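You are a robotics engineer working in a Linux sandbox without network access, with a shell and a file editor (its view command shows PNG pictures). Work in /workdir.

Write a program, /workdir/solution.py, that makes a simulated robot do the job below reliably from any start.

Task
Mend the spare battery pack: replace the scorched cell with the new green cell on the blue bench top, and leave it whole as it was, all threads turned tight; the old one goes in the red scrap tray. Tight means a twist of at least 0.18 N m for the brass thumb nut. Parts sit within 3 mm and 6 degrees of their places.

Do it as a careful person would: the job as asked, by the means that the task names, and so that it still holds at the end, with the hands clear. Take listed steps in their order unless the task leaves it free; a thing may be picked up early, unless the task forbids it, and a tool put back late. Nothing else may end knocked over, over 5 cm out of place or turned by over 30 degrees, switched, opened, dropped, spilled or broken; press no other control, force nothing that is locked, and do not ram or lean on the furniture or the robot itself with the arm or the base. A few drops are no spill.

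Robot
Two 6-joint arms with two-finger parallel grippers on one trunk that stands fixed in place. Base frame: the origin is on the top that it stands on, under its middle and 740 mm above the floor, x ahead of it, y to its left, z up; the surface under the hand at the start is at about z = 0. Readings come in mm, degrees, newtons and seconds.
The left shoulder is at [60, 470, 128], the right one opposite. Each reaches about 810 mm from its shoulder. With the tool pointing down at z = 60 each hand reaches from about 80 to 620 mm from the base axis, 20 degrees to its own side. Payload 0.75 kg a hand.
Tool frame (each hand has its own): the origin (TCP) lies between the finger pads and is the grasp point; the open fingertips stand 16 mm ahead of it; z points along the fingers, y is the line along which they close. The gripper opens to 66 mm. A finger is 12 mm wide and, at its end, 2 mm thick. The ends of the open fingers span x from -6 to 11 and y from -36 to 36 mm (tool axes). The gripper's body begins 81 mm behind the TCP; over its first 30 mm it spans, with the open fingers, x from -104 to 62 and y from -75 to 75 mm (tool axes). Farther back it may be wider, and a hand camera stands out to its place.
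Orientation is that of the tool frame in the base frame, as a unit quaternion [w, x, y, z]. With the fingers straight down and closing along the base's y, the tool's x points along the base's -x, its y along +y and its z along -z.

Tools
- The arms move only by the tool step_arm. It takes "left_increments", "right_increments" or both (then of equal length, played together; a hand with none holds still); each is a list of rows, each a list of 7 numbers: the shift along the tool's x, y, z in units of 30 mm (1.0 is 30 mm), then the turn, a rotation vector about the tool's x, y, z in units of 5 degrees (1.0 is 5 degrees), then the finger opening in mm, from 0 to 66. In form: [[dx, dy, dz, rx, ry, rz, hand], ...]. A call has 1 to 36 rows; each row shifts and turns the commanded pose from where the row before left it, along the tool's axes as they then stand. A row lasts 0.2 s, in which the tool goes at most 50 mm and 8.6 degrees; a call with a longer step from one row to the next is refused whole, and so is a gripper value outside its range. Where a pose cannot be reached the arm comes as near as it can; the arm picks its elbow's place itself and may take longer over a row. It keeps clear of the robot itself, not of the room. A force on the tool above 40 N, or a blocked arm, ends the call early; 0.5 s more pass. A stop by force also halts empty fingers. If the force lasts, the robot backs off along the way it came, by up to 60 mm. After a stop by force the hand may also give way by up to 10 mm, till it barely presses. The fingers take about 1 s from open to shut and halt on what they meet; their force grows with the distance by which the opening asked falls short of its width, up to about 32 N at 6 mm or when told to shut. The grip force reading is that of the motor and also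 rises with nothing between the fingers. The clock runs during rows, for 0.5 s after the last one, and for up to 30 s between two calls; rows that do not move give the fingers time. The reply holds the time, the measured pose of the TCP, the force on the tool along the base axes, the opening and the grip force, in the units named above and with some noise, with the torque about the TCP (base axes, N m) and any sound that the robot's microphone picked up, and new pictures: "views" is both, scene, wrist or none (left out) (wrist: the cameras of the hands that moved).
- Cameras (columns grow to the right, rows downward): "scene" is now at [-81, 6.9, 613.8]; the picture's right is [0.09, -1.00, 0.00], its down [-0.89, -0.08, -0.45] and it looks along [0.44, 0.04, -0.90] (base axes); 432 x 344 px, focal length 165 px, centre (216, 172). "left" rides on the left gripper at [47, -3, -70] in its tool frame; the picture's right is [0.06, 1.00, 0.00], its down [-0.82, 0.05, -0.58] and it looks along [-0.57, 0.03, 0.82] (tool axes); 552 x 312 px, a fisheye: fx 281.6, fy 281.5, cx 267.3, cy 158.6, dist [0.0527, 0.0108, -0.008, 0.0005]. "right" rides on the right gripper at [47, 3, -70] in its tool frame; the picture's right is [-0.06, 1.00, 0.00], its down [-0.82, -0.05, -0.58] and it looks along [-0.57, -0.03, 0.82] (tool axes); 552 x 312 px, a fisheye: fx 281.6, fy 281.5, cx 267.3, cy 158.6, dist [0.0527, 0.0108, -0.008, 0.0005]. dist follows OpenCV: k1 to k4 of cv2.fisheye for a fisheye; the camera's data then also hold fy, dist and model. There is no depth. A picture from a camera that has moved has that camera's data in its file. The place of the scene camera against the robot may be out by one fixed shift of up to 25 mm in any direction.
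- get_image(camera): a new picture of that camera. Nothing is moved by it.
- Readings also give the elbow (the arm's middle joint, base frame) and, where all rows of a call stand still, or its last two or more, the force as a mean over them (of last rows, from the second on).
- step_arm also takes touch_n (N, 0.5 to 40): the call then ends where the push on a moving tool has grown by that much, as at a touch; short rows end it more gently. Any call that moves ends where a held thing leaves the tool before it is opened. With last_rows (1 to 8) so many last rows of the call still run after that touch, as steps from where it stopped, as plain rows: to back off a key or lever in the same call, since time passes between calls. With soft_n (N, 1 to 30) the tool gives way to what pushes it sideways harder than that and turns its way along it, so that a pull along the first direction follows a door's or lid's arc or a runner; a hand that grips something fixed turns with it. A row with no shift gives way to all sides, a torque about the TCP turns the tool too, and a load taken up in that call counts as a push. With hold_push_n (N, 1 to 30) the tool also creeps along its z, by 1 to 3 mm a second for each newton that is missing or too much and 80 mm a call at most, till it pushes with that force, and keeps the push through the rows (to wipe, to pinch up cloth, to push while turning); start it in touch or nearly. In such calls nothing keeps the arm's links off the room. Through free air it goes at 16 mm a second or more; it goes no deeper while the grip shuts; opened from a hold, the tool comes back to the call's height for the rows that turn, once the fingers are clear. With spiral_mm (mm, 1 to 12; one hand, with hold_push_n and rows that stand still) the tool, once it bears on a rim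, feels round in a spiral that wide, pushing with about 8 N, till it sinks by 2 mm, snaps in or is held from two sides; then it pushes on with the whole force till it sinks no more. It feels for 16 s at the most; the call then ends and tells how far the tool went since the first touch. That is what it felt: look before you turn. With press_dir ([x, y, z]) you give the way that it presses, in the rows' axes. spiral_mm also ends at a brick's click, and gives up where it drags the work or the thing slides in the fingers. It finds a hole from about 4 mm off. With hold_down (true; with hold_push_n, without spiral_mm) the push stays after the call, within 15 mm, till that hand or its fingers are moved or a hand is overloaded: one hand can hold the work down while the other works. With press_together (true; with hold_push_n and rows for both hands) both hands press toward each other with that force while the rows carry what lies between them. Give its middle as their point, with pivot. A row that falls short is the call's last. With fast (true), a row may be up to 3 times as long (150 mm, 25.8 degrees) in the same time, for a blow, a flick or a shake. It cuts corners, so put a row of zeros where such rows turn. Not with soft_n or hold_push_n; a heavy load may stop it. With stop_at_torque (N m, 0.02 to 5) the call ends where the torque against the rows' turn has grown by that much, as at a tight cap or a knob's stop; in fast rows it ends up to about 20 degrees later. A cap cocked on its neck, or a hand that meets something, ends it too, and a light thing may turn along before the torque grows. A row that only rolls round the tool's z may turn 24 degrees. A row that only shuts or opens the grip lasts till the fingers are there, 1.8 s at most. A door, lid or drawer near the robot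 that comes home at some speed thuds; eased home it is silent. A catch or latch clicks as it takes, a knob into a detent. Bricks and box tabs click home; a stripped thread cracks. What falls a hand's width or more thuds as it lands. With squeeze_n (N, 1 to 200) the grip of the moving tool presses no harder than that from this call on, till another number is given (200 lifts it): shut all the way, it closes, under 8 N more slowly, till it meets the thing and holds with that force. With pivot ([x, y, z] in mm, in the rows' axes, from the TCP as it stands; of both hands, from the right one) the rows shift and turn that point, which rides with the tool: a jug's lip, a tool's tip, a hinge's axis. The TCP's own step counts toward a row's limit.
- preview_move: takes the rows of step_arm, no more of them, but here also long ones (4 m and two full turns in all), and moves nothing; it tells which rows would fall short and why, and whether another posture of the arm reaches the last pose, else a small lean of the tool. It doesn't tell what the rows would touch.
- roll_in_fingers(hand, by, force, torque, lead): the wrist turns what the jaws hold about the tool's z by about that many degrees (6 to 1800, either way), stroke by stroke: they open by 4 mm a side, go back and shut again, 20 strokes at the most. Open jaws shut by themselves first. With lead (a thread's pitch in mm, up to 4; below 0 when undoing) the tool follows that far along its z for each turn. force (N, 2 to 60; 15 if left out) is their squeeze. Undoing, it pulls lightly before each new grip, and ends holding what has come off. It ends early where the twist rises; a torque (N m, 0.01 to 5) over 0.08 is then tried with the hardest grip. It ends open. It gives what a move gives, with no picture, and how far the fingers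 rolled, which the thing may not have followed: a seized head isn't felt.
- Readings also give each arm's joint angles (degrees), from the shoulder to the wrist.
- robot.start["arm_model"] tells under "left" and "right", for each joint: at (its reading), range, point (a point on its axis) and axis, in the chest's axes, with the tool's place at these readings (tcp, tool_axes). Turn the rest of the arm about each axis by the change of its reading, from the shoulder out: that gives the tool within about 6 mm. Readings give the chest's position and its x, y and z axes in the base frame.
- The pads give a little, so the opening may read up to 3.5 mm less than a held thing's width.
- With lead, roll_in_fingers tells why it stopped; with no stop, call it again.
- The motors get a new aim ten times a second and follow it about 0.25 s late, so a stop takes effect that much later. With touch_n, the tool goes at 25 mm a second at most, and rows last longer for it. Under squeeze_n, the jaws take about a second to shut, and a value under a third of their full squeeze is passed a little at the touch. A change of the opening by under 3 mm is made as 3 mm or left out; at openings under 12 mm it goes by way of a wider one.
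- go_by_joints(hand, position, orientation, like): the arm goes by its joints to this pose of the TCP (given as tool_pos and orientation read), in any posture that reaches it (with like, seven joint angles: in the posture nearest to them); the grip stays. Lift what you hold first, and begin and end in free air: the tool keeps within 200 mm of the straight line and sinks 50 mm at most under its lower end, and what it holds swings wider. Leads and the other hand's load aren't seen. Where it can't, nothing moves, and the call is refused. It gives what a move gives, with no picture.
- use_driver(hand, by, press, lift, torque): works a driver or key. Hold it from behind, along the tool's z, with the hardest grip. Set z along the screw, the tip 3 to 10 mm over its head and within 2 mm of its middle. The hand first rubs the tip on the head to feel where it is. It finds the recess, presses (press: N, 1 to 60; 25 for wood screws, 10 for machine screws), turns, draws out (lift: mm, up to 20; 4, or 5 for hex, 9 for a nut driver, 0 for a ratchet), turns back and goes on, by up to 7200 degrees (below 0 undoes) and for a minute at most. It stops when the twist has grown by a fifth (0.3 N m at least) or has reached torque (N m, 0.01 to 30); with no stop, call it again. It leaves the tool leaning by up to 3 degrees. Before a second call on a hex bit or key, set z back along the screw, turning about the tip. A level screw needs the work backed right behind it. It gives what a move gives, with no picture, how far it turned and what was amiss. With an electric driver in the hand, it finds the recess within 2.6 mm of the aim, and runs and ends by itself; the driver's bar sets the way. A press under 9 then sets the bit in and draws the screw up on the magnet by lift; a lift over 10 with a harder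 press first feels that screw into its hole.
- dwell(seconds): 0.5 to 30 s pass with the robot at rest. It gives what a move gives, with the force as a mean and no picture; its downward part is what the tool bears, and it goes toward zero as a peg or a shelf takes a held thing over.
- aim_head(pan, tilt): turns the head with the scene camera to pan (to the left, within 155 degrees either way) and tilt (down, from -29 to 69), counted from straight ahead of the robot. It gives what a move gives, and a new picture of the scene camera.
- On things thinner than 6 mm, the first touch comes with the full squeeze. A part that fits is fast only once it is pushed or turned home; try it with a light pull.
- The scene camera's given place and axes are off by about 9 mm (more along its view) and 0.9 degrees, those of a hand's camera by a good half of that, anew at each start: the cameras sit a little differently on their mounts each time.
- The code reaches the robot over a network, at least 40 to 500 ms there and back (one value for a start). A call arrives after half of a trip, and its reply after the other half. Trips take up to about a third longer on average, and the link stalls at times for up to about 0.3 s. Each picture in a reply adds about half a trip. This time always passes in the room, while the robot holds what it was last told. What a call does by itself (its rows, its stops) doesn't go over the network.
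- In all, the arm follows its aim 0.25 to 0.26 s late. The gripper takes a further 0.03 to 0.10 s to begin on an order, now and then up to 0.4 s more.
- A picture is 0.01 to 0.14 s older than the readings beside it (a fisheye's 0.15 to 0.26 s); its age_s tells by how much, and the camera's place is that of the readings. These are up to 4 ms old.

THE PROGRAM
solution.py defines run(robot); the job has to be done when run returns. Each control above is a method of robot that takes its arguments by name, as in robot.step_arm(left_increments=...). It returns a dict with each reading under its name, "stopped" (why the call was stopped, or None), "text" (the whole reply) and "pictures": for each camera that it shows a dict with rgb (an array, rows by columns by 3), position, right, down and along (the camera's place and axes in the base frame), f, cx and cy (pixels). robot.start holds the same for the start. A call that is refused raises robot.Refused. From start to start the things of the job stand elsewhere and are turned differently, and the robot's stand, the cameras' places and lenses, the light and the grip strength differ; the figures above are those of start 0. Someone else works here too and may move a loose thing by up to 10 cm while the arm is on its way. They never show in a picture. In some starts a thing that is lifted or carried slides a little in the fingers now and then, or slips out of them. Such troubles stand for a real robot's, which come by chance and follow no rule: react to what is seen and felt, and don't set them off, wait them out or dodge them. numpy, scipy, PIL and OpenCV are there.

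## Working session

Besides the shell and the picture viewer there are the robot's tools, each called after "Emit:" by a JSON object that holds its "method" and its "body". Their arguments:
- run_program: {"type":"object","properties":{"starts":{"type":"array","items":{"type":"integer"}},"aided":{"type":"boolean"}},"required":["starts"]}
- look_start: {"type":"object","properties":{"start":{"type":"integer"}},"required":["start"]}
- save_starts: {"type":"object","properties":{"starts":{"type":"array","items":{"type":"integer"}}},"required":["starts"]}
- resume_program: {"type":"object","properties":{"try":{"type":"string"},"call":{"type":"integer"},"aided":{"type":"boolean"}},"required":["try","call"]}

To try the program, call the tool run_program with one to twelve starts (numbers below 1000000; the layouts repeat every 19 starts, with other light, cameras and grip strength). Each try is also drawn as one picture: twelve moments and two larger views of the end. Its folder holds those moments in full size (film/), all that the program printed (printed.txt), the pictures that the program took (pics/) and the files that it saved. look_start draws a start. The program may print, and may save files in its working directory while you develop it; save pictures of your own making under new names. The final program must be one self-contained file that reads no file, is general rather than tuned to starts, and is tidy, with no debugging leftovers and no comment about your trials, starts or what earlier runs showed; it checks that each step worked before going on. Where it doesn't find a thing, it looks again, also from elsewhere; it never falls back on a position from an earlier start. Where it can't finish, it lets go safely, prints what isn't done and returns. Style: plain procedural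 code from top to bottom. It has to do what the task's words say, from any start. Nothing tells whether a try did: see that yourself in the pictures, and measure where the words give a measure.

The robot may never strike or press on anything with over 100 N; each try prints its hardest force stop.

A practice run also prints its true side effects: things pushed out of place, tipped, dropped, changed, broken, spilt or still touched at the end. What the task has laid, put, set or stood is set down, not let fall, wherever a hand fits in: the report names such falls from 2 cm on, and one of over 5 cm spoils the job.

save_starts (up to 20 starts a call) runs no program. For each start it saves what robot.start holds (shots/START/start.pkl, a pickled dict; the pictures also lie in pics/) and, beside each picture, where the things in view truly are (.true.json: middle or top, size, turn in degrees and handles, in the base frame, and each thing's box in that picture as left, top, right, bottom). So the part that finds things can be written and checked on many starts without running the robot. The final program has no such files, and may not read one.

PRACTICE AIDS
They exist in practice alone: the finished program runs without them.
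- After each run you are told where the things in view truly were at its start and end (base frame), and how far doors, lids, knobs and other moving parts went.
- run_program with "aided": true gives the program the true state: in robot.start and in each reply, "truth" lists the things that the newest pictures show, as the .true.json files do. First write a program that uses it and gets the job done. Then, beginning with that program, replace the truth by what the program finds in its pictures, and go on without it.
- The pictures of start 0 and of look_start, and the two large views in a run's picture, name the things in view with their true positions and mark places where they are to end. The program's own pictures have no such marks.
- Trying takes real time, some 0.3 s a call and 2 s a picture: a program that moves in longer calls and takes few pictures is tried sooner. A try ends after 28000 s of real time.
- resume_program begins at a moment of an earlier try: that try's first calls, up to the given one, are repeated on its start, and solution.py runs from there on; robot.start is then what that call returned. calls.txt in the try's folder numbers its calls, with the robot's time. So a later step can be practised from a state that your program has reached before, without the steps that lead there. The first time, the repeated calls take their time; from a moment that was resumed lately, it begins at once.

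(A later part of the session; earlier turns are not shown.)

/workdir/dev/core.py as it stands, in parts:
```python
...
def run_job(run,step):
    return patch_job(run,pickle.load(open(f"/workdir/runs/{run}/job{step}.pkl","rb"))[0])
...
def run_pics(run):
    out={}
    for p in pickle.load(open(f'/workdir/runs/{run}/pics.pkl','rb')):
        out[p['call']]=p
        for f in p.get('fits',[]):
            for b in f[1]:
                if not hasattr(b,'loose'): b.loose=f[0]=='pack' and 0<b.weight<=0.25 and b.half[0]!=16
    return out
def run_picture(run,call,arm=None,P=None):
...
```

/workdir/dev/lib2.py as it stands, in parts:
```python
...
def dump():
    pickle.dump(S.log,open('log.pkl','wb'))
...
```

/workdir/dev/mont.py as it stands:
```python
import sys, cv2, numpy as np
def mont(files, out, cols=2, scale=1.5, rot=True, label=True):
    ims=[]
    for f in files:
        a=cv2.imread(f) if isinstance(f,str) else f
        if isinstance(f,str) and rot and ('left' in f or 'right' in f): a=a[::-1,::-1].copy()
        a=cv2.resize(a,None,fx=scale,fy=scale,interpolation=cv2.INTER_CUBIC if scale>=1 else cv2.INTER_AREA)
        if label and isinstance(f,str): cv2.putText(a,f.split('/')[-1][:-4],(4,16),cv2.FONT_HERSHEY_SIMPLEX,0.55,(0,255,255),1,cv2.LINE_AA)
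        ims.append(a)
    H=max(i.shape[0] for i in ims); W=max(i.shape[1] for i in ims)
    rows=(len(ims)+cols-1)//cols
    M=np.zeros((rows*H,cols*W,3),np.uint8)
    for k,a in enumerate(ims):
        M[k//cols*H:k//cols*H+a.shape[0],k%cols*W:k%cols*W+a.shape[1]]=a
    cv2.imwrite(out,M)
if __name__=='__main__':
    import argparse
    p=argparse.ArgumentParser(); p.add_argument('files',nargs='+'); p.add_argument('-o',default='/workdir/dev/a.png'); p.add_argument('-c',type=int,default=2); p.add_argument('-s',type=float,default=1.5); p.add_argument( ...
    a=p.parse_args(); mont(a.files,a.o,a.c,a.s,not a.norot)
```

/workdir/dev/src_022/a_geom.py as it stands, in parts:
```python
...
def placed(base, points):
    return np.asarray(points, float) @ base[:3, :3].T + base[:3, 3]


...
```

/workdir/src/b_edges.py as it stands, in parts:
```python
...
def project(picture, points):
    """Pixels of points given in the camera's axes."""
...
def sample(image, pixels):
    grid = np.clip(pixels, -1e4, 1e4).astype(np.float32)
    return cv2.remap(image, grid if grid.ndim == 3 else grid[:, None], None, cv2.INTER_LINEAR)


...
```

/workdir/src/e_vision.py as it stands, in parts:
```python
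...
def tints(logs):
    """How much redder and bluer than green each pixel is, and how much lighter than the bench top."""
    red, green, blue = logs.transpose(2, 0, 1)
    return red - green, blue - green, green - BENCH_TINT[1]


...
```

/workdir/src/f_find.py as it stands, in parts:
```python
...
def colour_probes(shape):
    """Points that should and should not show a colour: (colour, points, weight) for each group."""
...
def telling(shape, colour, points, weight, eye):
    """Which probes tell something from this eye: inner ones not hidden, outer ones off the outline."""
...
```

View /workdir/dev/b.png

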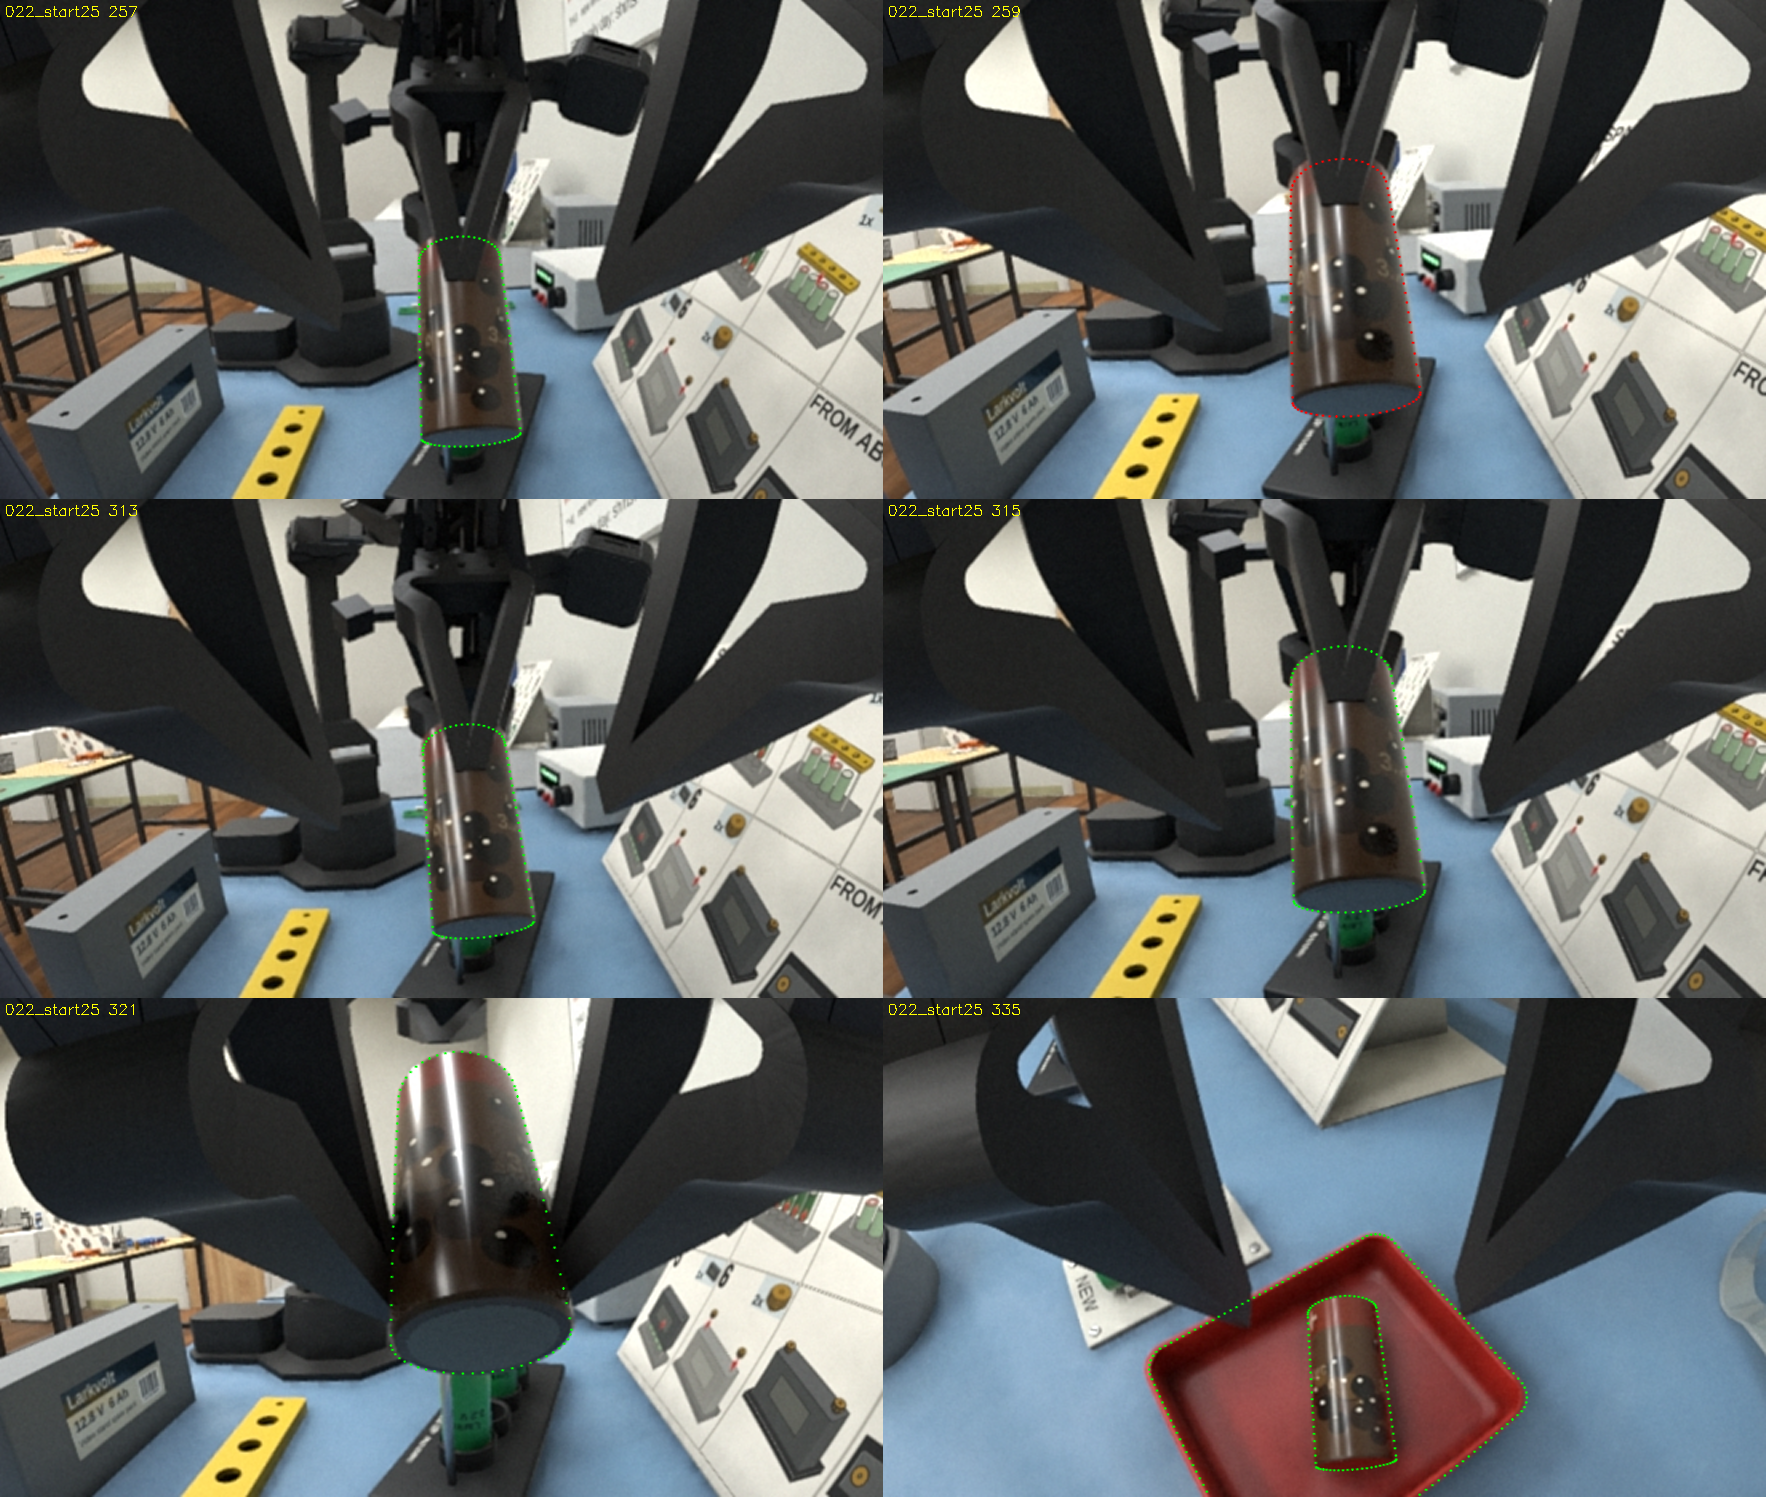

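View /workdir/dev/a.png

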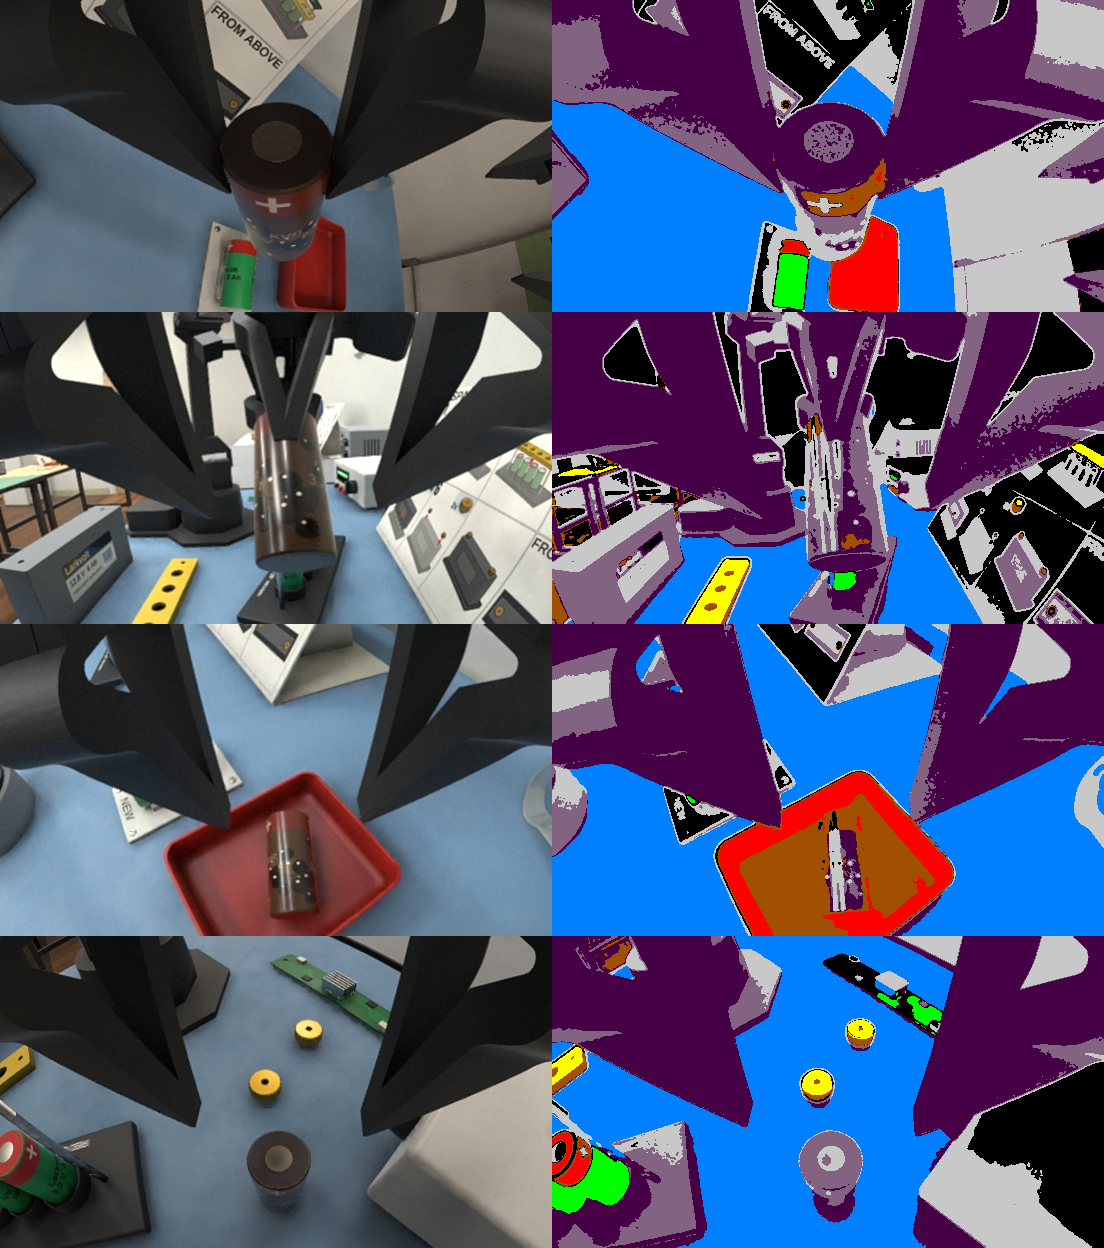

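```bash
cd /workdir && cat > dev/t54.py <<'E'
import sys; exec(open('/workdir/dev/core.py').read())
out={}
for run in sys.argv[2:]:
    P=run_pics(run); job=run_job(run,0); arms={'left':job.left,'right':job.right}
    for c in sorted(P):
        fs=[f for f in P[c].get('fits',[]) if f[2] is not None and f[0] not in('pack',)]
        if not fs or c<10: continue
        arm,pic=run_picture(run,c,arms[P[c]['name']],P); T=np.dstack(tints(np.log(pic.rgb+6))).astype(np.float32)
        for name,shape,rel,_ in fs:
            key=(name=='hold',len(shape),float(shape[0].half[0]))
            for colour,points,weight in colour_probes(shape):
                points=telling(shape,colour,points,weight,inv(rel)[:3,3])
                if not len(points): continue
                px=project(pic,placed(rel,points)); ok=sample(pic.clear,px)[:,0]>.99
                out.setdefault((key,colour,weight>0),[]).append((run,c,sample(T,px)[:,0][ok]))
pickle.dump(out,open(sys.argv[1],'wb'))
E
python3 dev/t54.py dev/tint_a.pkl 022_start{19,20,23,25,28} & python3 dev/t54.py dev/tint_b.pkl 022_start{31,32,35,36,37}; wait; cat > dev/t55.py <<'E'
import pickle,numpy as np,cv2
np.set_printoptions(suppress=True,precision=2)
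D={}
for f in ('a','b'):
    for k,v in pickle.load(open(f'/workdir/dev/tint_{f}.pkl','rb')).items(): D.setdefault(k,[]).extend(v)
ims=[]
keys=sorted({(k[0],k[1]) for k in D if not k[0][0]})
for key,col in keys:
    im=np.full((420,420,3),255,np.uint8); f=lambda w,c:(int(140+w*140),int(140-c*140))
    for g in np.arange(-1,2.1,.5): cv2.line(im,f(g,1),f(g,-2),(220,220,220)); cv2.line(im,f(-1,-g),f(2,-g),(220,220,220))
    cv2.line(im,f(0,1),f(0,-2),(0,0,0)); cv2.line(im,f(-1,0),f(2,0),(0,0,0))
    for inside,colr in ((False,(255,150,0)),(True,(0,0,220))):
        X=np.vstack([x for _,_,x in D[key,col,inside]]); X=X[np.random.permutation(len(X))[:3000]]
        for w,c,l in X: 
            u,v=f(w,c)
            if 0<=u<420 and 0<=v<420: im[v,u]=colr
        if inside: print(key,col,len(X),np.percentile(X,[3,10,50,90,97],axis=0).T.ravel())
    cv2.putText(im,f'{key[1:]} {col}',(4,14),0,.5,(0,0,0)); ims.append(im)
while len(ims)%4: ims.append(ims[0]*0)
cv2.imwrite('/workdir/dev/a.png',np.vstack([np.hstack(ims[i:i+4]) for i in range(0,len(ims),4)]))
E
python3 dev/t55.py
```

```text
(False, 1, 16.0) brown 3000 [-0.26 -0.18  0.11  0.37  0.81 -0.34 -0.26 -0.11  0.04  0.12 -1.56 -1.34
 -0.99 -0.47 -0.08]
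(False, 1, 65.0) red 3000 [ 0.09  0.55  1.05  1.41  1.62 -0.31 -0.24 -0.13 -0.06 -0.04 -2.31 -2.02
 -1.24 -0.66 -0.53]
(False, 3, 13.0) yellow 3000 [ 0.19  0.22  0.26  0.27  0.28 -1.27 -1.2  -1.09 -1.01 -0.91 -0.85 -0.63
 -0.34  0.18  0.37]
(False, 3, 110.6) grey 2210 [-0.03 -0.03 -0.02 -0.    0.   -0.05 -0.04 -0.03 -0.01 -0.01 -0.47 -0.39
 -0.23 -0.15 -0.08]
(False, 4, 16.0) green 3000 [-1.21 -1.1  -0.92 -0.64 -0.32 -0.65 -0.62 -0.56 -0.44 -0.24 -0.63 -0.28
  0.04  0.15  0.21]
(False, 4, 16.0) red 3000 [-0.23  0.07  1.1   1.23  1.3  -0.49 -0.44 -0.17 -0.11 -0.05 -1.21 -1.11
 -0.86 -0.29 -0.09]
(False, 4, 102.8) green 2102 [-1.06 -1.02 -0.77 -0.49 -0.13 -0.64 -0.61 -0.53 -0.39 -0.26 -0.8  -0.57
 -0.34 -0.19 -0.05]
(False, 7, 105.0) yellow 2245 [ 0.15  0.16  0.18  0.19  0.21 -1.56 -1.5  -1.35 -1.1  -0.99 -0.32 -0.01
  0.19  0.28  0.34]
```

View /workdir/dev/a.png

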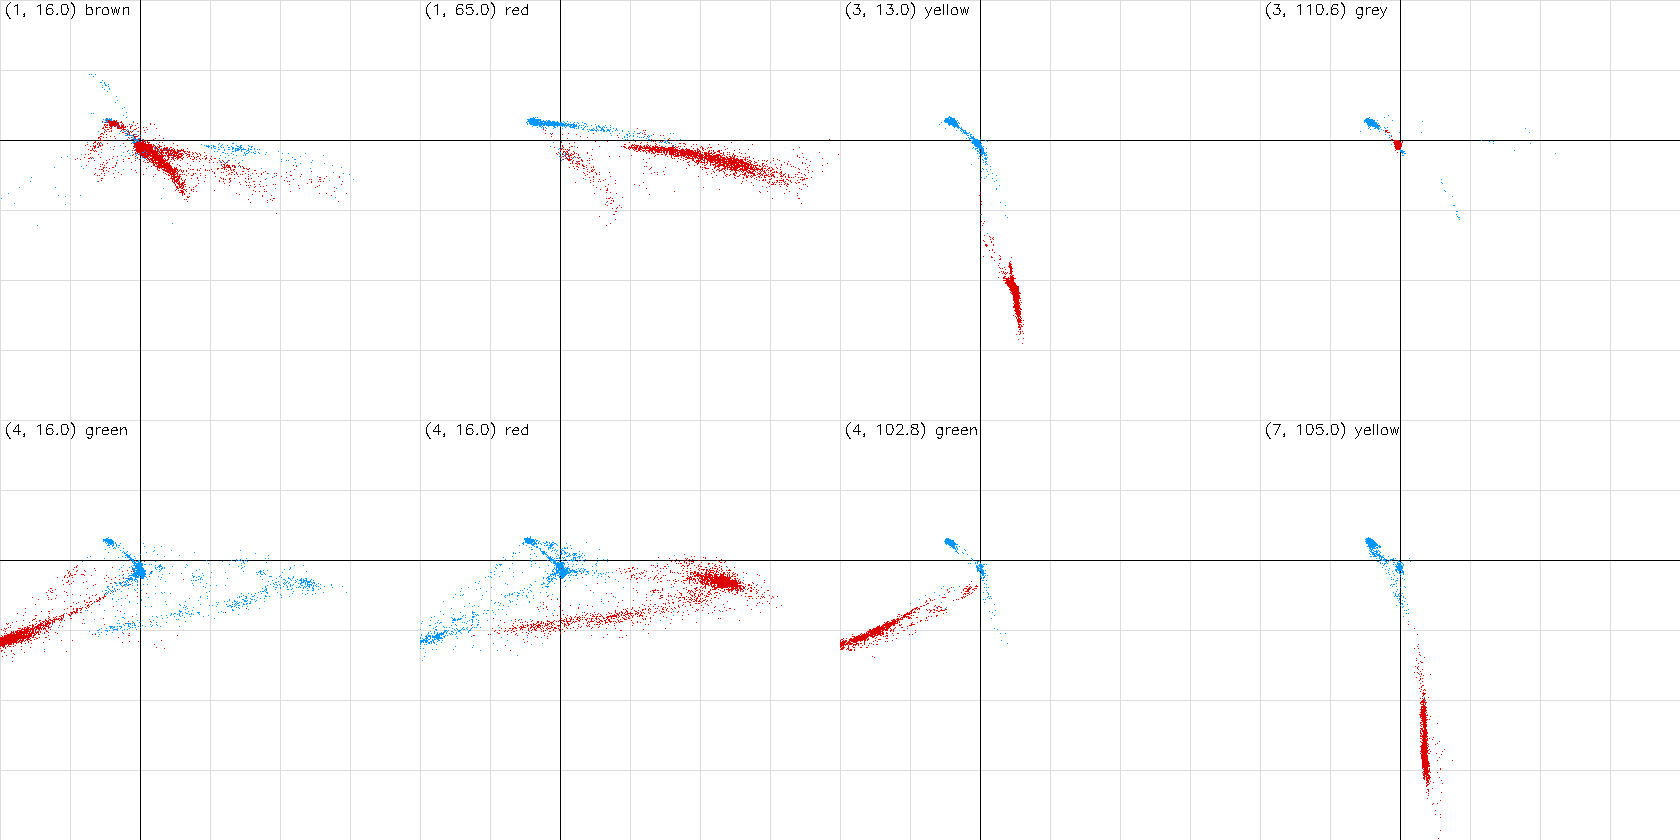

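```bash
cd /workdir && ls src dev | head -100 && wc -l src/*.py && cat src/e_vision.py
```

```text
dev:
005_start0.pkl
005_start0b.pkl
005_start16.pkl
005_start16b.pkl
005_start4.pkl
005_start4b.pkl
a.png
all.png
an.py
b.png
build.py
cal.pkl
core.py
core0.py
crop.py
devlog.py
dims.py
e1.py
e2.py
e3.py
e4.py
e5.py
e6.py
e7.py
ed.py
edge.py
fr.pkl
kin.py
lay.py
lib0.py
lib1.py
lib2.py
lib3.py
lint.py
mont.py
plot.py
reg.py
reg_a.pkl
reg_b.pkl
reg_c.pkl
regc.py
replay.py
sf.py
src_022
t1.py
t10.py
t11.py
t12.py
t13.py
t14.py
t15.py
t2.py
t20.py
t21.py
t22.py
t23.py
t24.py
t25.py
t26.py
t27.py
t28.py
t3.py
t30.py
t31.py
t32.py
t33.py
t34.py
t35.py
t36.py
t4.py
t40.py
t41.py
t42.py
t43.py
t44.py
t45.py
t46.py
t47.py
t48.py
t49.py
t5.py
t50.py
t51.py
t52.py
t53.py
t54.py
t55.py
t6.py
t7.py
t8.py
t9.py
tint_a.pkl
tint_b.pkl
tr.py
truth.py
vis.py

src:
_head.py
   10 src/_head.py
   60 src/a_geom.py
  180 src/b_edges.py
   35 src/c_parts.py
  109 src/d_arm.py
  101 src/e_vision.py
  185 src/f_find.py
  164 src/g_motion.py
  168 src/h_survey.py
  307 src/i_handle.py
  113 src/j_nuts.py
  139 src/k_cells.py
   86 src/k_lost.py
  105 src/l_run.py
 1762 total

# ------------------------------------------------------------------ pictures

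BENCH_TINT = np.log(125) + np.array([-0.22, 0, 0.13])


def first_balance(rgb):
    """What makes up for a dark camera, as an addend to the logarithms of red, green and blue."""
    return np.full(3, max(0.0, np.log(160 / (np.percentile(rgb[..., 1], 90) + 6))))


def tints(logs):
    """How much redder and bluer than green each pixel is, and how much lighter than the bench top."""
    red, green, blue = logs.transpose(2, 0, 1)
    return red - green, blue - green, green - BENCH_TINT[1]


def balanced(arm, rgb):
    """The picture's logarithm, with exposure and colour cast judged from the blue bench top."""
    rgb = cv2.GaussianBlur(np.asarray(rgb, np.float32), (0, 0), max(0.7, 0.7 * float(arm.balance[1])))
    logs = np.log((rgb + 3) * np.exp(arm.balance) + 3)
    warm, cool, light = tints(logs)
    bench = (cool - warm > 0.2) & (abs(warm + 0.22) < 0.22) & (cool < 0.4) & (light > -0.7)
    if bench.mean() > 0.04:
        correction = BENCH_TINT - np.median(logs[bench], 0)
        logs, arm.balance = logs + correction, arm.balance + correction * bench.mean()
    return logs.astype(np.float32)


def colour_maps(logs):
    """For each colour a map that is 1 where the picture has it."""
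    warm, cool, light = tints(logs)
    plain = (abs(warm) < 0.2) & (abs(cool) < 0.22) & (cool - warm < 0.23)
    return {"blue": (cool - warm > 0.23) & (cool > 0.02) & (warm > -0.5) & (light > -0.9),
            "yellow": (cool < np.where(light > 0.35, -0.25, -0.68)) & (warm > -0.15) & (warm < 0.6),
            "green": (warm < -0.5) & (cool < -0.1),
            "red": (warm > 0.7) & (cool > -0.5),
            "brown": (warm > -0.03) & (warm < 0.8) & (light < -0.4),
            "grey": plain & (light > -1.1) & (light < 0.25),
            "dark": (abs(warm) < 0.3) & (abs(cool) < 0.3) & (light < -0.55)}


def finger_lines(width, side):
    """A finger's outline as its camera sees it: root, two corners of the tip, knuckle, housing."""
    corners = np.array([(-40.0, 2.0, -108.0), (-0.3, 0.0, 15.3), (8.7, 0.0, 16.0), (22.0, 17.7, -38.9),
                        (22.0, 150.0, -38.9)])
    return (corners + (0, width / 2, 0)) * (1, side, 1)


def finger_edges(width):
    points, directions = [], []
    for side in (-1, 1):
        root, far, near, knuckle, _ = finger_lines(width, side)
        for start, end, length in ((far, root, 35), (far, near, 8), (near, knuckle, 45)):
            direction = (end - start) / norm(end - start)
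            steps = np.arange(1.0, length, length / 14)
            points.append(start + steps[:, None] * direction)
            directions.append(np.tile(direction, (len(steps), 1)))
    points = np.vstack(points)
    return points, np.vstack(directions), np.ones(len(points)), np.zeros(len(points), bool)


def mask_fingers(arm, picture):
    """Mark the part of the picture that the fingers leave clear."""
    covered = np.zeros(picture.rgb.shape[:2], np.uint8)
    for side in (-1, 1):
        corners = finger_lines(picture.width, side)
        line = np.vstack([np.linspace(a, b, 20) for a, b in zip(corners, corners[1:])])
        pixels = project(picture, placed(inv(mount_of(arm)), line))
        beyond = [(side * 2000, pixels[-1, 1]), (side * 2000, 2000), (pixels[0, 0], 2000)]
        cv2.fillPoly(covered, [np.vstack([pixels, beyond]).astype(np.int32)], 1)
    picture.clear = 1 - cv2.dilate(covered, np.ones((7, 7), np.uint8)).astype(np.float32)
    picture.clear[[0, 1, -2, -1]] = picture.clear[:, [0, 1, -2, -1]] = 0


def new_picture(arm, lens):
    logs = balanced(arm, lens["rgb"])
    picture = Record(lens=lens, rgb=np.exp(logs) - 6, colours=colour_maps(logs), joints=arm.joints, width=arm.width)
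    mask_fingers(arm, picture)
    return picture


def calibrate_mount(arm, pictures):
    """Find the camera's place on the hand from the dark fingers, which stand alike in all pictures."""
    blend = Record(lens=pictures[0].lens, rgb=np.max([p.rgb for p in pictures], 0),
                   clear=np.ones_like(pictures[0].clear))
    edges = points, directions, *_ = finger_edges(pictures[0].width)
    brightness = cv2.GaussianBlur(np.minimum(blend.rgb[..., 2], 110), (0, 0), 2)
    inside = placed(inv(arm.mount), points)
    inward = np.cross(inside, directions @ arm.mount[:3, :3])
    inward *= (np.sign((inward @ arm.mount[:3, :3].T)[:, 1] * points[:, 1]) / norm(inward, axis=1))[:, None]
    shifts = np.mgrid[-15:15.1:1.5, -15:15.1:1.5, -21:21.1:3].reshape(3, -1).T
    sides = [sample(brightness, project(blend, inside + step * inward - shifts[:, None])) for step in (-1, 1)]
    start = np.r_[shifts[abs(sides[0] - sides[1]).sum(1).argmax()], 0, 0, 0]
    fit = fit_edges(blend, lambda eye: edges, lambda state: inv(nudged(arm.mount, state)),
                    np.zeros(6), np.diag(MOUNT_DOUBT) ** 2, start)
    if fit.share > 0.5:
        arm.errors[6:], arm.doubt[6:12, 6:12] = fit.state, fit.covariance + np.diag([0.09] * 3 + [0] * 3)
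        for picture in pictures:
            mask_fingers(arm, picture)
    return fit.share > 0.5
```

```bash
cd /workdir && cat src/k_cells.py src/k_lost.py src/l_run.py
```

```text
# ------------------------------------------------------------------ the cells
# A cell's z points along it, to the end that is up in the pack.

HANDOVER = pose((200, 30, 200), (-45, 0, 0)) @ flat(0, 0, -CELL_LENGTH / 2, 90)


def read_slots(job):
    """Find the scorched cell's slot and, from its neighbours, whether the red end belongs up there."""
    arm, pack = use(job, job.left), job.pack
    ring = np.array([placed(flat(0, 0, 83.6, yaw), (10.5, 0, 0)) for yaw in range(0, 360, 12)])
    votes = {colour: np.zeros(4) for colour in ("red", "dark", "seen")}
    for roll, offset in ((0, (-20, 0)), (60, (-20, 0)), (-60, (-40, 0)), (110, (0, 0)), (-110, (0, 0))):
        view = viewpoint(arm, placed(pack.pose, (0, 0, 80)), roll, offset, 235)
        if strain_of(arm, view) > 15:
            continue
        move_over(arm, view)
        picture = look(arm)
        if not locate(arm, picture, pack):
            continue
        for k, x in enumerate(SLOT_X):
            pixels = project(picture, placed(inv(camera_of(arm, picture)) @ pack.pose, ring + (x, 0, 0)))
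            red = colour_votes(picture, "red", pixels) > 0.5
            dull = sample(picture.rgb, pixels).max(2) < 65
            clear = sample(picture.clear, pixels) > 0.99
            votes["red"][k] += (red & ~dull).sum()
            votes["dark"][k] += (dull & clear).sum()
            votes["seen"][k] += clear.sum()
        log_note('slots', votes)  #DEV
        if votes["seen"].min() >= 20:
            dark, red = votes["dark"] / votes["seen"], votes["red"] / votes["seen"]
            slot = int(dark.argmax())
            same = np.array([(k - slot) % 2 == 0 for k in range(4) if k != slot])
            says_up = (np.delete(red, slot) > 0.4) == same
            if dark[slot] > 0.6 and np.delete(dark, slot).max() < 0.4 and len(set(says_up)) == 1:
                return slot, bool(says_up[0])
    raise Trouble("the scorched cell cannot be told from the others")


def hand_over(job, giver, taker):
    """Pass the cell between the hands over the middle of the bench."""
    cell = giver.load
    grips = {"left": flat(0, 0, 0, 90 - heading(job.cell_grip)) @ job.cell_grip, "right": SIDE_GRIP}
    grip = grips[taker.name]
    giver.hold = spun(giver.hold, grips[giver.name])
    set_opening(taker, 58.0)
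    move_over(taker, HANDOVER @ grip @ pose((0, 0, -130)))
    move_over(giver, HANDOVER @ inv(giver.hold))
    for standoff in (70, 95, 55, 110, 80):
        look_past_load(giver)
        seen = Record(**{**vars(cell), "pose": tool_now(giver) @ giver.hold, "turns": 0,
                         "doubt": np.array([8, 8, 5, 2, 2, 2])})
        travel(taker, seen.pose @ grip @ pose((0, 0, -standoff)))
        if not locate(taker, look(taker), seen, 40):
            continue
        goal = seen.pose @ grip
        settle(taker, goal @ pose((0, 0, -36)), 1.5)
        if not locate(taker, look(taker), seen, 0) or norm(gap(goal, seen.pose @ grip)[:3]) > 6:
            continue
        cell.pose = seen.pose
        if glide(taker, cell.pose @ grip) < 3 and close_on(taker, cell):
            giver.load = None
            set_opening(giver, 58.0)
            shift(giver, -110 * tool_now(giver)[:3, 2], 25.0)
            look_past_load(taker)
            go_home(giver)
            return
        shift(taker, -45 * tool_now(taker)[:3, 2])
    raise Trouble(f"the {taker.name} hand does not get hold of the {cell.name}")


def fetch_cell(job, cell, arm):
    """Get a cell into one hand: the left takes it standing, the right lying, and they pass it on if need be."""
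    first = use(job, job.right if lies(cell) else job.left)
    pick(job, first, cell)
    if first is not arm:
        hand_over(job, first, arm)


def tray_place(arm, tray):
    """The held cell's pose on the tray's floor that the arm reaches best, leaning the hand if it must."""
    def cost(option):
        goal = place_for(*option) @ inv(arm.hold)
        strain = strain_of(arm, goal) + strain_of(arm, raised(goal, SAFE_HEIGHT))
        return strain + 0.5 * abs(option[1]) + (0.05 * abs(joints_for(arm, goal)[5]) if strain < 1000 else 0)

    def place_for(yaw, lean):
        return tray.pose @ flat(0, 0, TRAY_FLOOR + 16 + 0.2 * abs(lean), yaw) @ LYING @ flat(0, 0, 0, lean)

    return place_for(*min(((yaw, lean) for yaw in range(0, 360, 30) for lean in (0, -14, 14, -28, 28)), key=cost))


def in_tray(job):
    middle = placed(inv(job.tray.pose) @ job.old.pose, (0, 0, CELL_LENGTH / 2))
    log_note('in tray', middle)  #DEV
    return (abs(middle) < (*TRAY[0].half, 42)).all()


def lay_in_tray(job, arm):
    cell, tray = arm.load, job.tray
    for _ in range(5):
        before, place = tray.pose, tray_place(arm, tray)
        move_over(arm, raised(place @ inv(arm.hold), 80))
        if not locate(arm, look_past_load(arm), tray):
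            seek(arm, tray)
        elif norm(gap(before, tray.pose)[:2]) < 15 and set_down(arm, flat(*gap(before, tray.pose)[:2]) @ place):
            break
    else:
        raise Trouble("the old cell cannot be laid in the scrap tray")
    shift(arm, (0, 0, 30))
    picture = look(arm)
    if locate(arm, picture, tray, 40) and locate(arm, picture, cell, 40) and not in_tray(job):
        raise Trouble("the old cell is not in the scrap tray")


def find_scorched_cell(job):
    slot, red_up = read_slots(job)
    old = job.old
    old.spot = old.seat = job.new.seat = flat(SLOT_X[slot], 0, SEAT["cell"])
    old.pose = job.pack.pose @ old.spot
    job.cell_grip = best_grip(job, job.left, old, grips_on(old), [old.pose])
    if not red_up:
        job.new.shape = [Record(**{**vars(b), "bottom": CELL_LENGTH - b.top, "top": CELL_LENGTH - b.bottom})
                         for b in NEW_CELL]
    seek(use(job, job.right), job.tray, flat(250, -200))


def scrap_old_cell(job):
    if not in_tray(job):
        fetch_cell(job, job.old, job.right)
        lay_in_tray(job, job.right)


def fit_new_cell(job):
    if job.new.pose is None:
        seek(use(job, job.right), job.new, flat(200, -150, CRADLE_HEIGHT) @ LYING)
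    if job.new.spot is None:
        fetch_cell(job, job.new, job.left)
        insert(job, job.left)

# ------------------------------------------------------------------ when something falls

FLAT_LEVELS, ODD_LEVELS = (0, SEAT["nut"]), (14, 28, 48, 70, 88)


def rests_of(thing):
    """The poses in which a thing comes to rest on a level surface."""
    return [raised(LYING, 16), np.eye(4)] if "cell" in thing.name else [np.eye(4)]


def fit_across(arm, pictures, thing, place, rests_flat):
    """Fit a pose to several pictures in turn; gives how many agree, their merit and the pose."""
    upright = np.kron(np.eye(2), place[:3, :3])
    doubt = upright.T @ np.diag([8.0, 8, 2.5, 1, 1, 7] if rests_flat else [8.0, 8, 7, 7, 7, 7]) ** 2 @ upright
    state, merits = np.zeros(6), []
    for picture in pictures:
        relative = inv(camera_of(arm, picture)) @ place
        fit = fit_edges(picture, lambda eye: visible_edges(thing.shape, eye), lambda step: nudged(relative, step),
                        state, doubt + np.diag([1, 1, 1, 0.3, 0.3, 0.3]), reaches=WIDE_REACHES)
        if rated(picture, thing.shape, fit, nudged(relative, fit.state)).good:
            state, doubt = fit.state, fit.covariance
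            merits.append(fit.merit)
    return len(merits), sum(merits), nudged(place, state)


def over_pack(job, point, margin):
    return (abs(placed(inv(job.pack.pose), point)[:2]) < BASE[0].half + margin).all()


def look_below(job, arm, thing):
    """Look from three sides for a thing under the place where it was lost, on the bench or on the pack."""
    below, pictures, found = flat(*thing.pose[:2, 3], 0, heading(thing.pose)), [], []
    for roll, offset in ((0, (-70, 0)), (75, (-20, -70)), (-75, (-20, 70))):
        view = viewpoint(arm, placed(below, (0, 0, 40)), roll, offset, 270)
        if strain_of(arm, view) < 15:
            move_over(arm, view)
            pictures.append(look(arm))
    levels = FLAT_LEVELS + (() if thing.name == "nut" else ODD_LEVELS)
    middle = (0, 0, max(b.top for b in thing.shape) - 6)
    for first, rest, level in product(range(len(pictures)), rests_of(thing), levels):
        if level and not over_pack(job, below[:3, 3], 130):
            continue
        picture, others = pictures[first], pictures[first:] + pictures[:first]
        for place in search(picture, camera_of(arm, picture), thing, raised(below @ rest, level), 160, 2):
            count, merit, place = fit_across(arm, others, thing, place, level in FLAT_LEVELS)
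            supported = not level or over_pack(job, placed(place, middle), 10)
            if count >= 2 and supported and depth_in(job.pack.shape, job.pack.pose, placed(place, [middle])) < 4:
                away = norm(gap(below, place)[:2])
                found.append((merit / (1 + away / 100), place, None if level else max(place[2, 3], rest[2, 3])))
    log_note('below', [(round(merit), place[:3, 3].round(), round(place[2, 2], 2)) for merit, place, _ in found])  #DEV
    if found:
        _, thing.pose, thing.level = max(found, key=lambda entry: entry[0])
    return bool(found)


def over_seat(job, thing, limit):
    points = key_points(thing)
    offsets = placed(thing.pose, points) - placed(job.pack.pose @ thing.seat, points)
    return norm(offsets[:, :2], axis=1).max() < limit


def find_lost(job, arm):
    """Find where a thing has come to rest that fell from a hand: on its seat, on the pack or on the bench."""
    thing = arm.lost
    set_opening(use(job, arm), 66.0)
    shift(arm, (0, 0, max(top_of(thing) + 60 - tool_now(arm)[2, 3], 1)))
    if not (over_seat(job, thing, 15) and sits_right(job, arm, thing)):
        if not look_below(job, arm, thing):
            around = flat(*thing.pose[:2, 3], 0, heading(thing.pose)) @ rests_of(thing)[0]
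            thing.level = around[2, 3]
            seek(arm, thing, around)
        elif over_seat(job, thing, 7) and not sits_right(job, arm, thing) and thing.name == "nut":
            thing.spot = thing.seat
            dress_pack(job)
    arm.lost = None


def take_stock(job):
    """Set down what is held and find what has fallen."""
    for arm in (job.left, job.right):
        if arm.load is not None:
            park(job, use(job, arm))
            seek(arm, job.pack)
        if arm.lost is not None:
            find_lost(job, arm)

# ------------------------------------------------------------------ the job

def new_job(robot):
    job = Record(left=new_arm(robot, "left"), right=new_arm(robot, "right"), pack=new_thing("pack", BASE, 180, level=0),
                 old=new_thing("old cell", OLD_CELL, 360), new=new_thing("new cell", NEW_CELL, 360, level=CRADLE_HEIGHT),
                 tray=new_thing("scrap tray", TRAY, 180, level=0), free=np.zeros(GRID.shape[:2], bool),
                 nuts=[new_thing("nut", NUT, 0, flat(x, 0, NUT_REST)) for x in STUD_X],
                 parts={name: new_thing(name, shape, 180, flat(0, 0, SEAT[name]))
                        for name, shape in (("spacer", SPACER), ("board", BOARD), ("hood", HOOD))})
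    job.pack.doubt = np.array([8, 8, 0.3, 0.15, 0.15, 4])
    for nut in job.nuts:
        nut.spot = raised(nut.seat, SEAT["nut"] - NUT_REST)
    dress_pack(job)
    return job


def look_round(job):
    go_home(job.right)
    survey(job, job.left)
    go_home(job.left)
    survey(job, job.right)
    for thing in [*job.parts.values(), *job.nuts]:
        thing.pose = job.pack.pose @ thing.spot


def take_off_nut(job, nut):
    arm = use(job, nut_arm(job, nut))
    if nut.spot is not None:
        unscrew(job, arm, nut)
    pick(job, arm, nut)
    park(job, arm)


def take_off(job, part):
    pick(job, use(job, job.left), part)
    park(job, job.left)


def put_back(job, part):
    if part.spot is None:
        pick(job, use(job, job.left), part)
        insert(job, job.left)


def put_back_nut(job, nut):
    if nut.spot is None:
        arm = use(job, min((job.left, job.right), key=lambda arm: radius_of(arm, nut.pose[:3, 3])))
        pick(job, arm, nut)
        insert(job, arm)
    screw_down(job, use(job, nut_arm(job, nut)), nut)


def steps_of(job):
    parts = job.parts
    return [("look round", look_round, ()),
            *(("take off a nut", take_off_nut, (nut,)) for nut in job.nuts),
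            *((f"take off the {name}", take_off, (parts[name],)) for name in ("hood", "board", "spacer")),
            ("find the scorched cell and the tray", find_scorched_cell, ()),
            ("scrap the old cell", scrap_old_cell, ()),
            ("fit the new cell", fit_new_cell, ()),
            *((f"put back the {name}", put_back, (parts[name],)) for name in ("spacer", "board", "hood")),
            *(("screw on a nut", put_back_nut, (nut,)) for nut in job.nuts)]


def persist(job, step, things):
    """Do a step; after a slip or a hitch, take stock and begin it again."""
    for tries_left in reversed(range(6)):
        try:
            take_stock(job)
            return step(job, *things)
        except Trouble as trouble:
            if not tries_left:
                raise
            print(f"Trying again: {trouble}.")
            log_note('! AGAIN', trouble)  #DEV


def let_go(job):
    """Set down whatever is held and draw the hands back."""
    for arm in (job.left, job.right):
        try:
            if arm.load is not None:
                park(job, use(job, arm))
            set_opening(arm, 66.0)
            go_home(arm)
        except (Trouble, arm.robot.Refused) as trouble:
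            print(f"The {arm.name} hand is not clear: {trouble}.")


def run(robot):
    job = new_job(robot)
    job = dev_start(robot, job)  #DEV
    steps = steps_of(job)
    for number, (_, step, things) in enumerate(steps):
        if dev_skip(job, number, _): continue  #DEV
        try:
            persist(job, step, things)
        except (Trouble, robot.Refused) as trouble:
            print(f"Stopped: {trouble}. Not done: {', '.join(name for name, _, _ in steps[number:])}.")
            log_note('STOPPED', trouble.args[0], traceback.format_exc()[-900:]); look(job.left); look(job.right)  #DEV
            break
    else:
        print("The pack is mended.")
    let_go(job)
```

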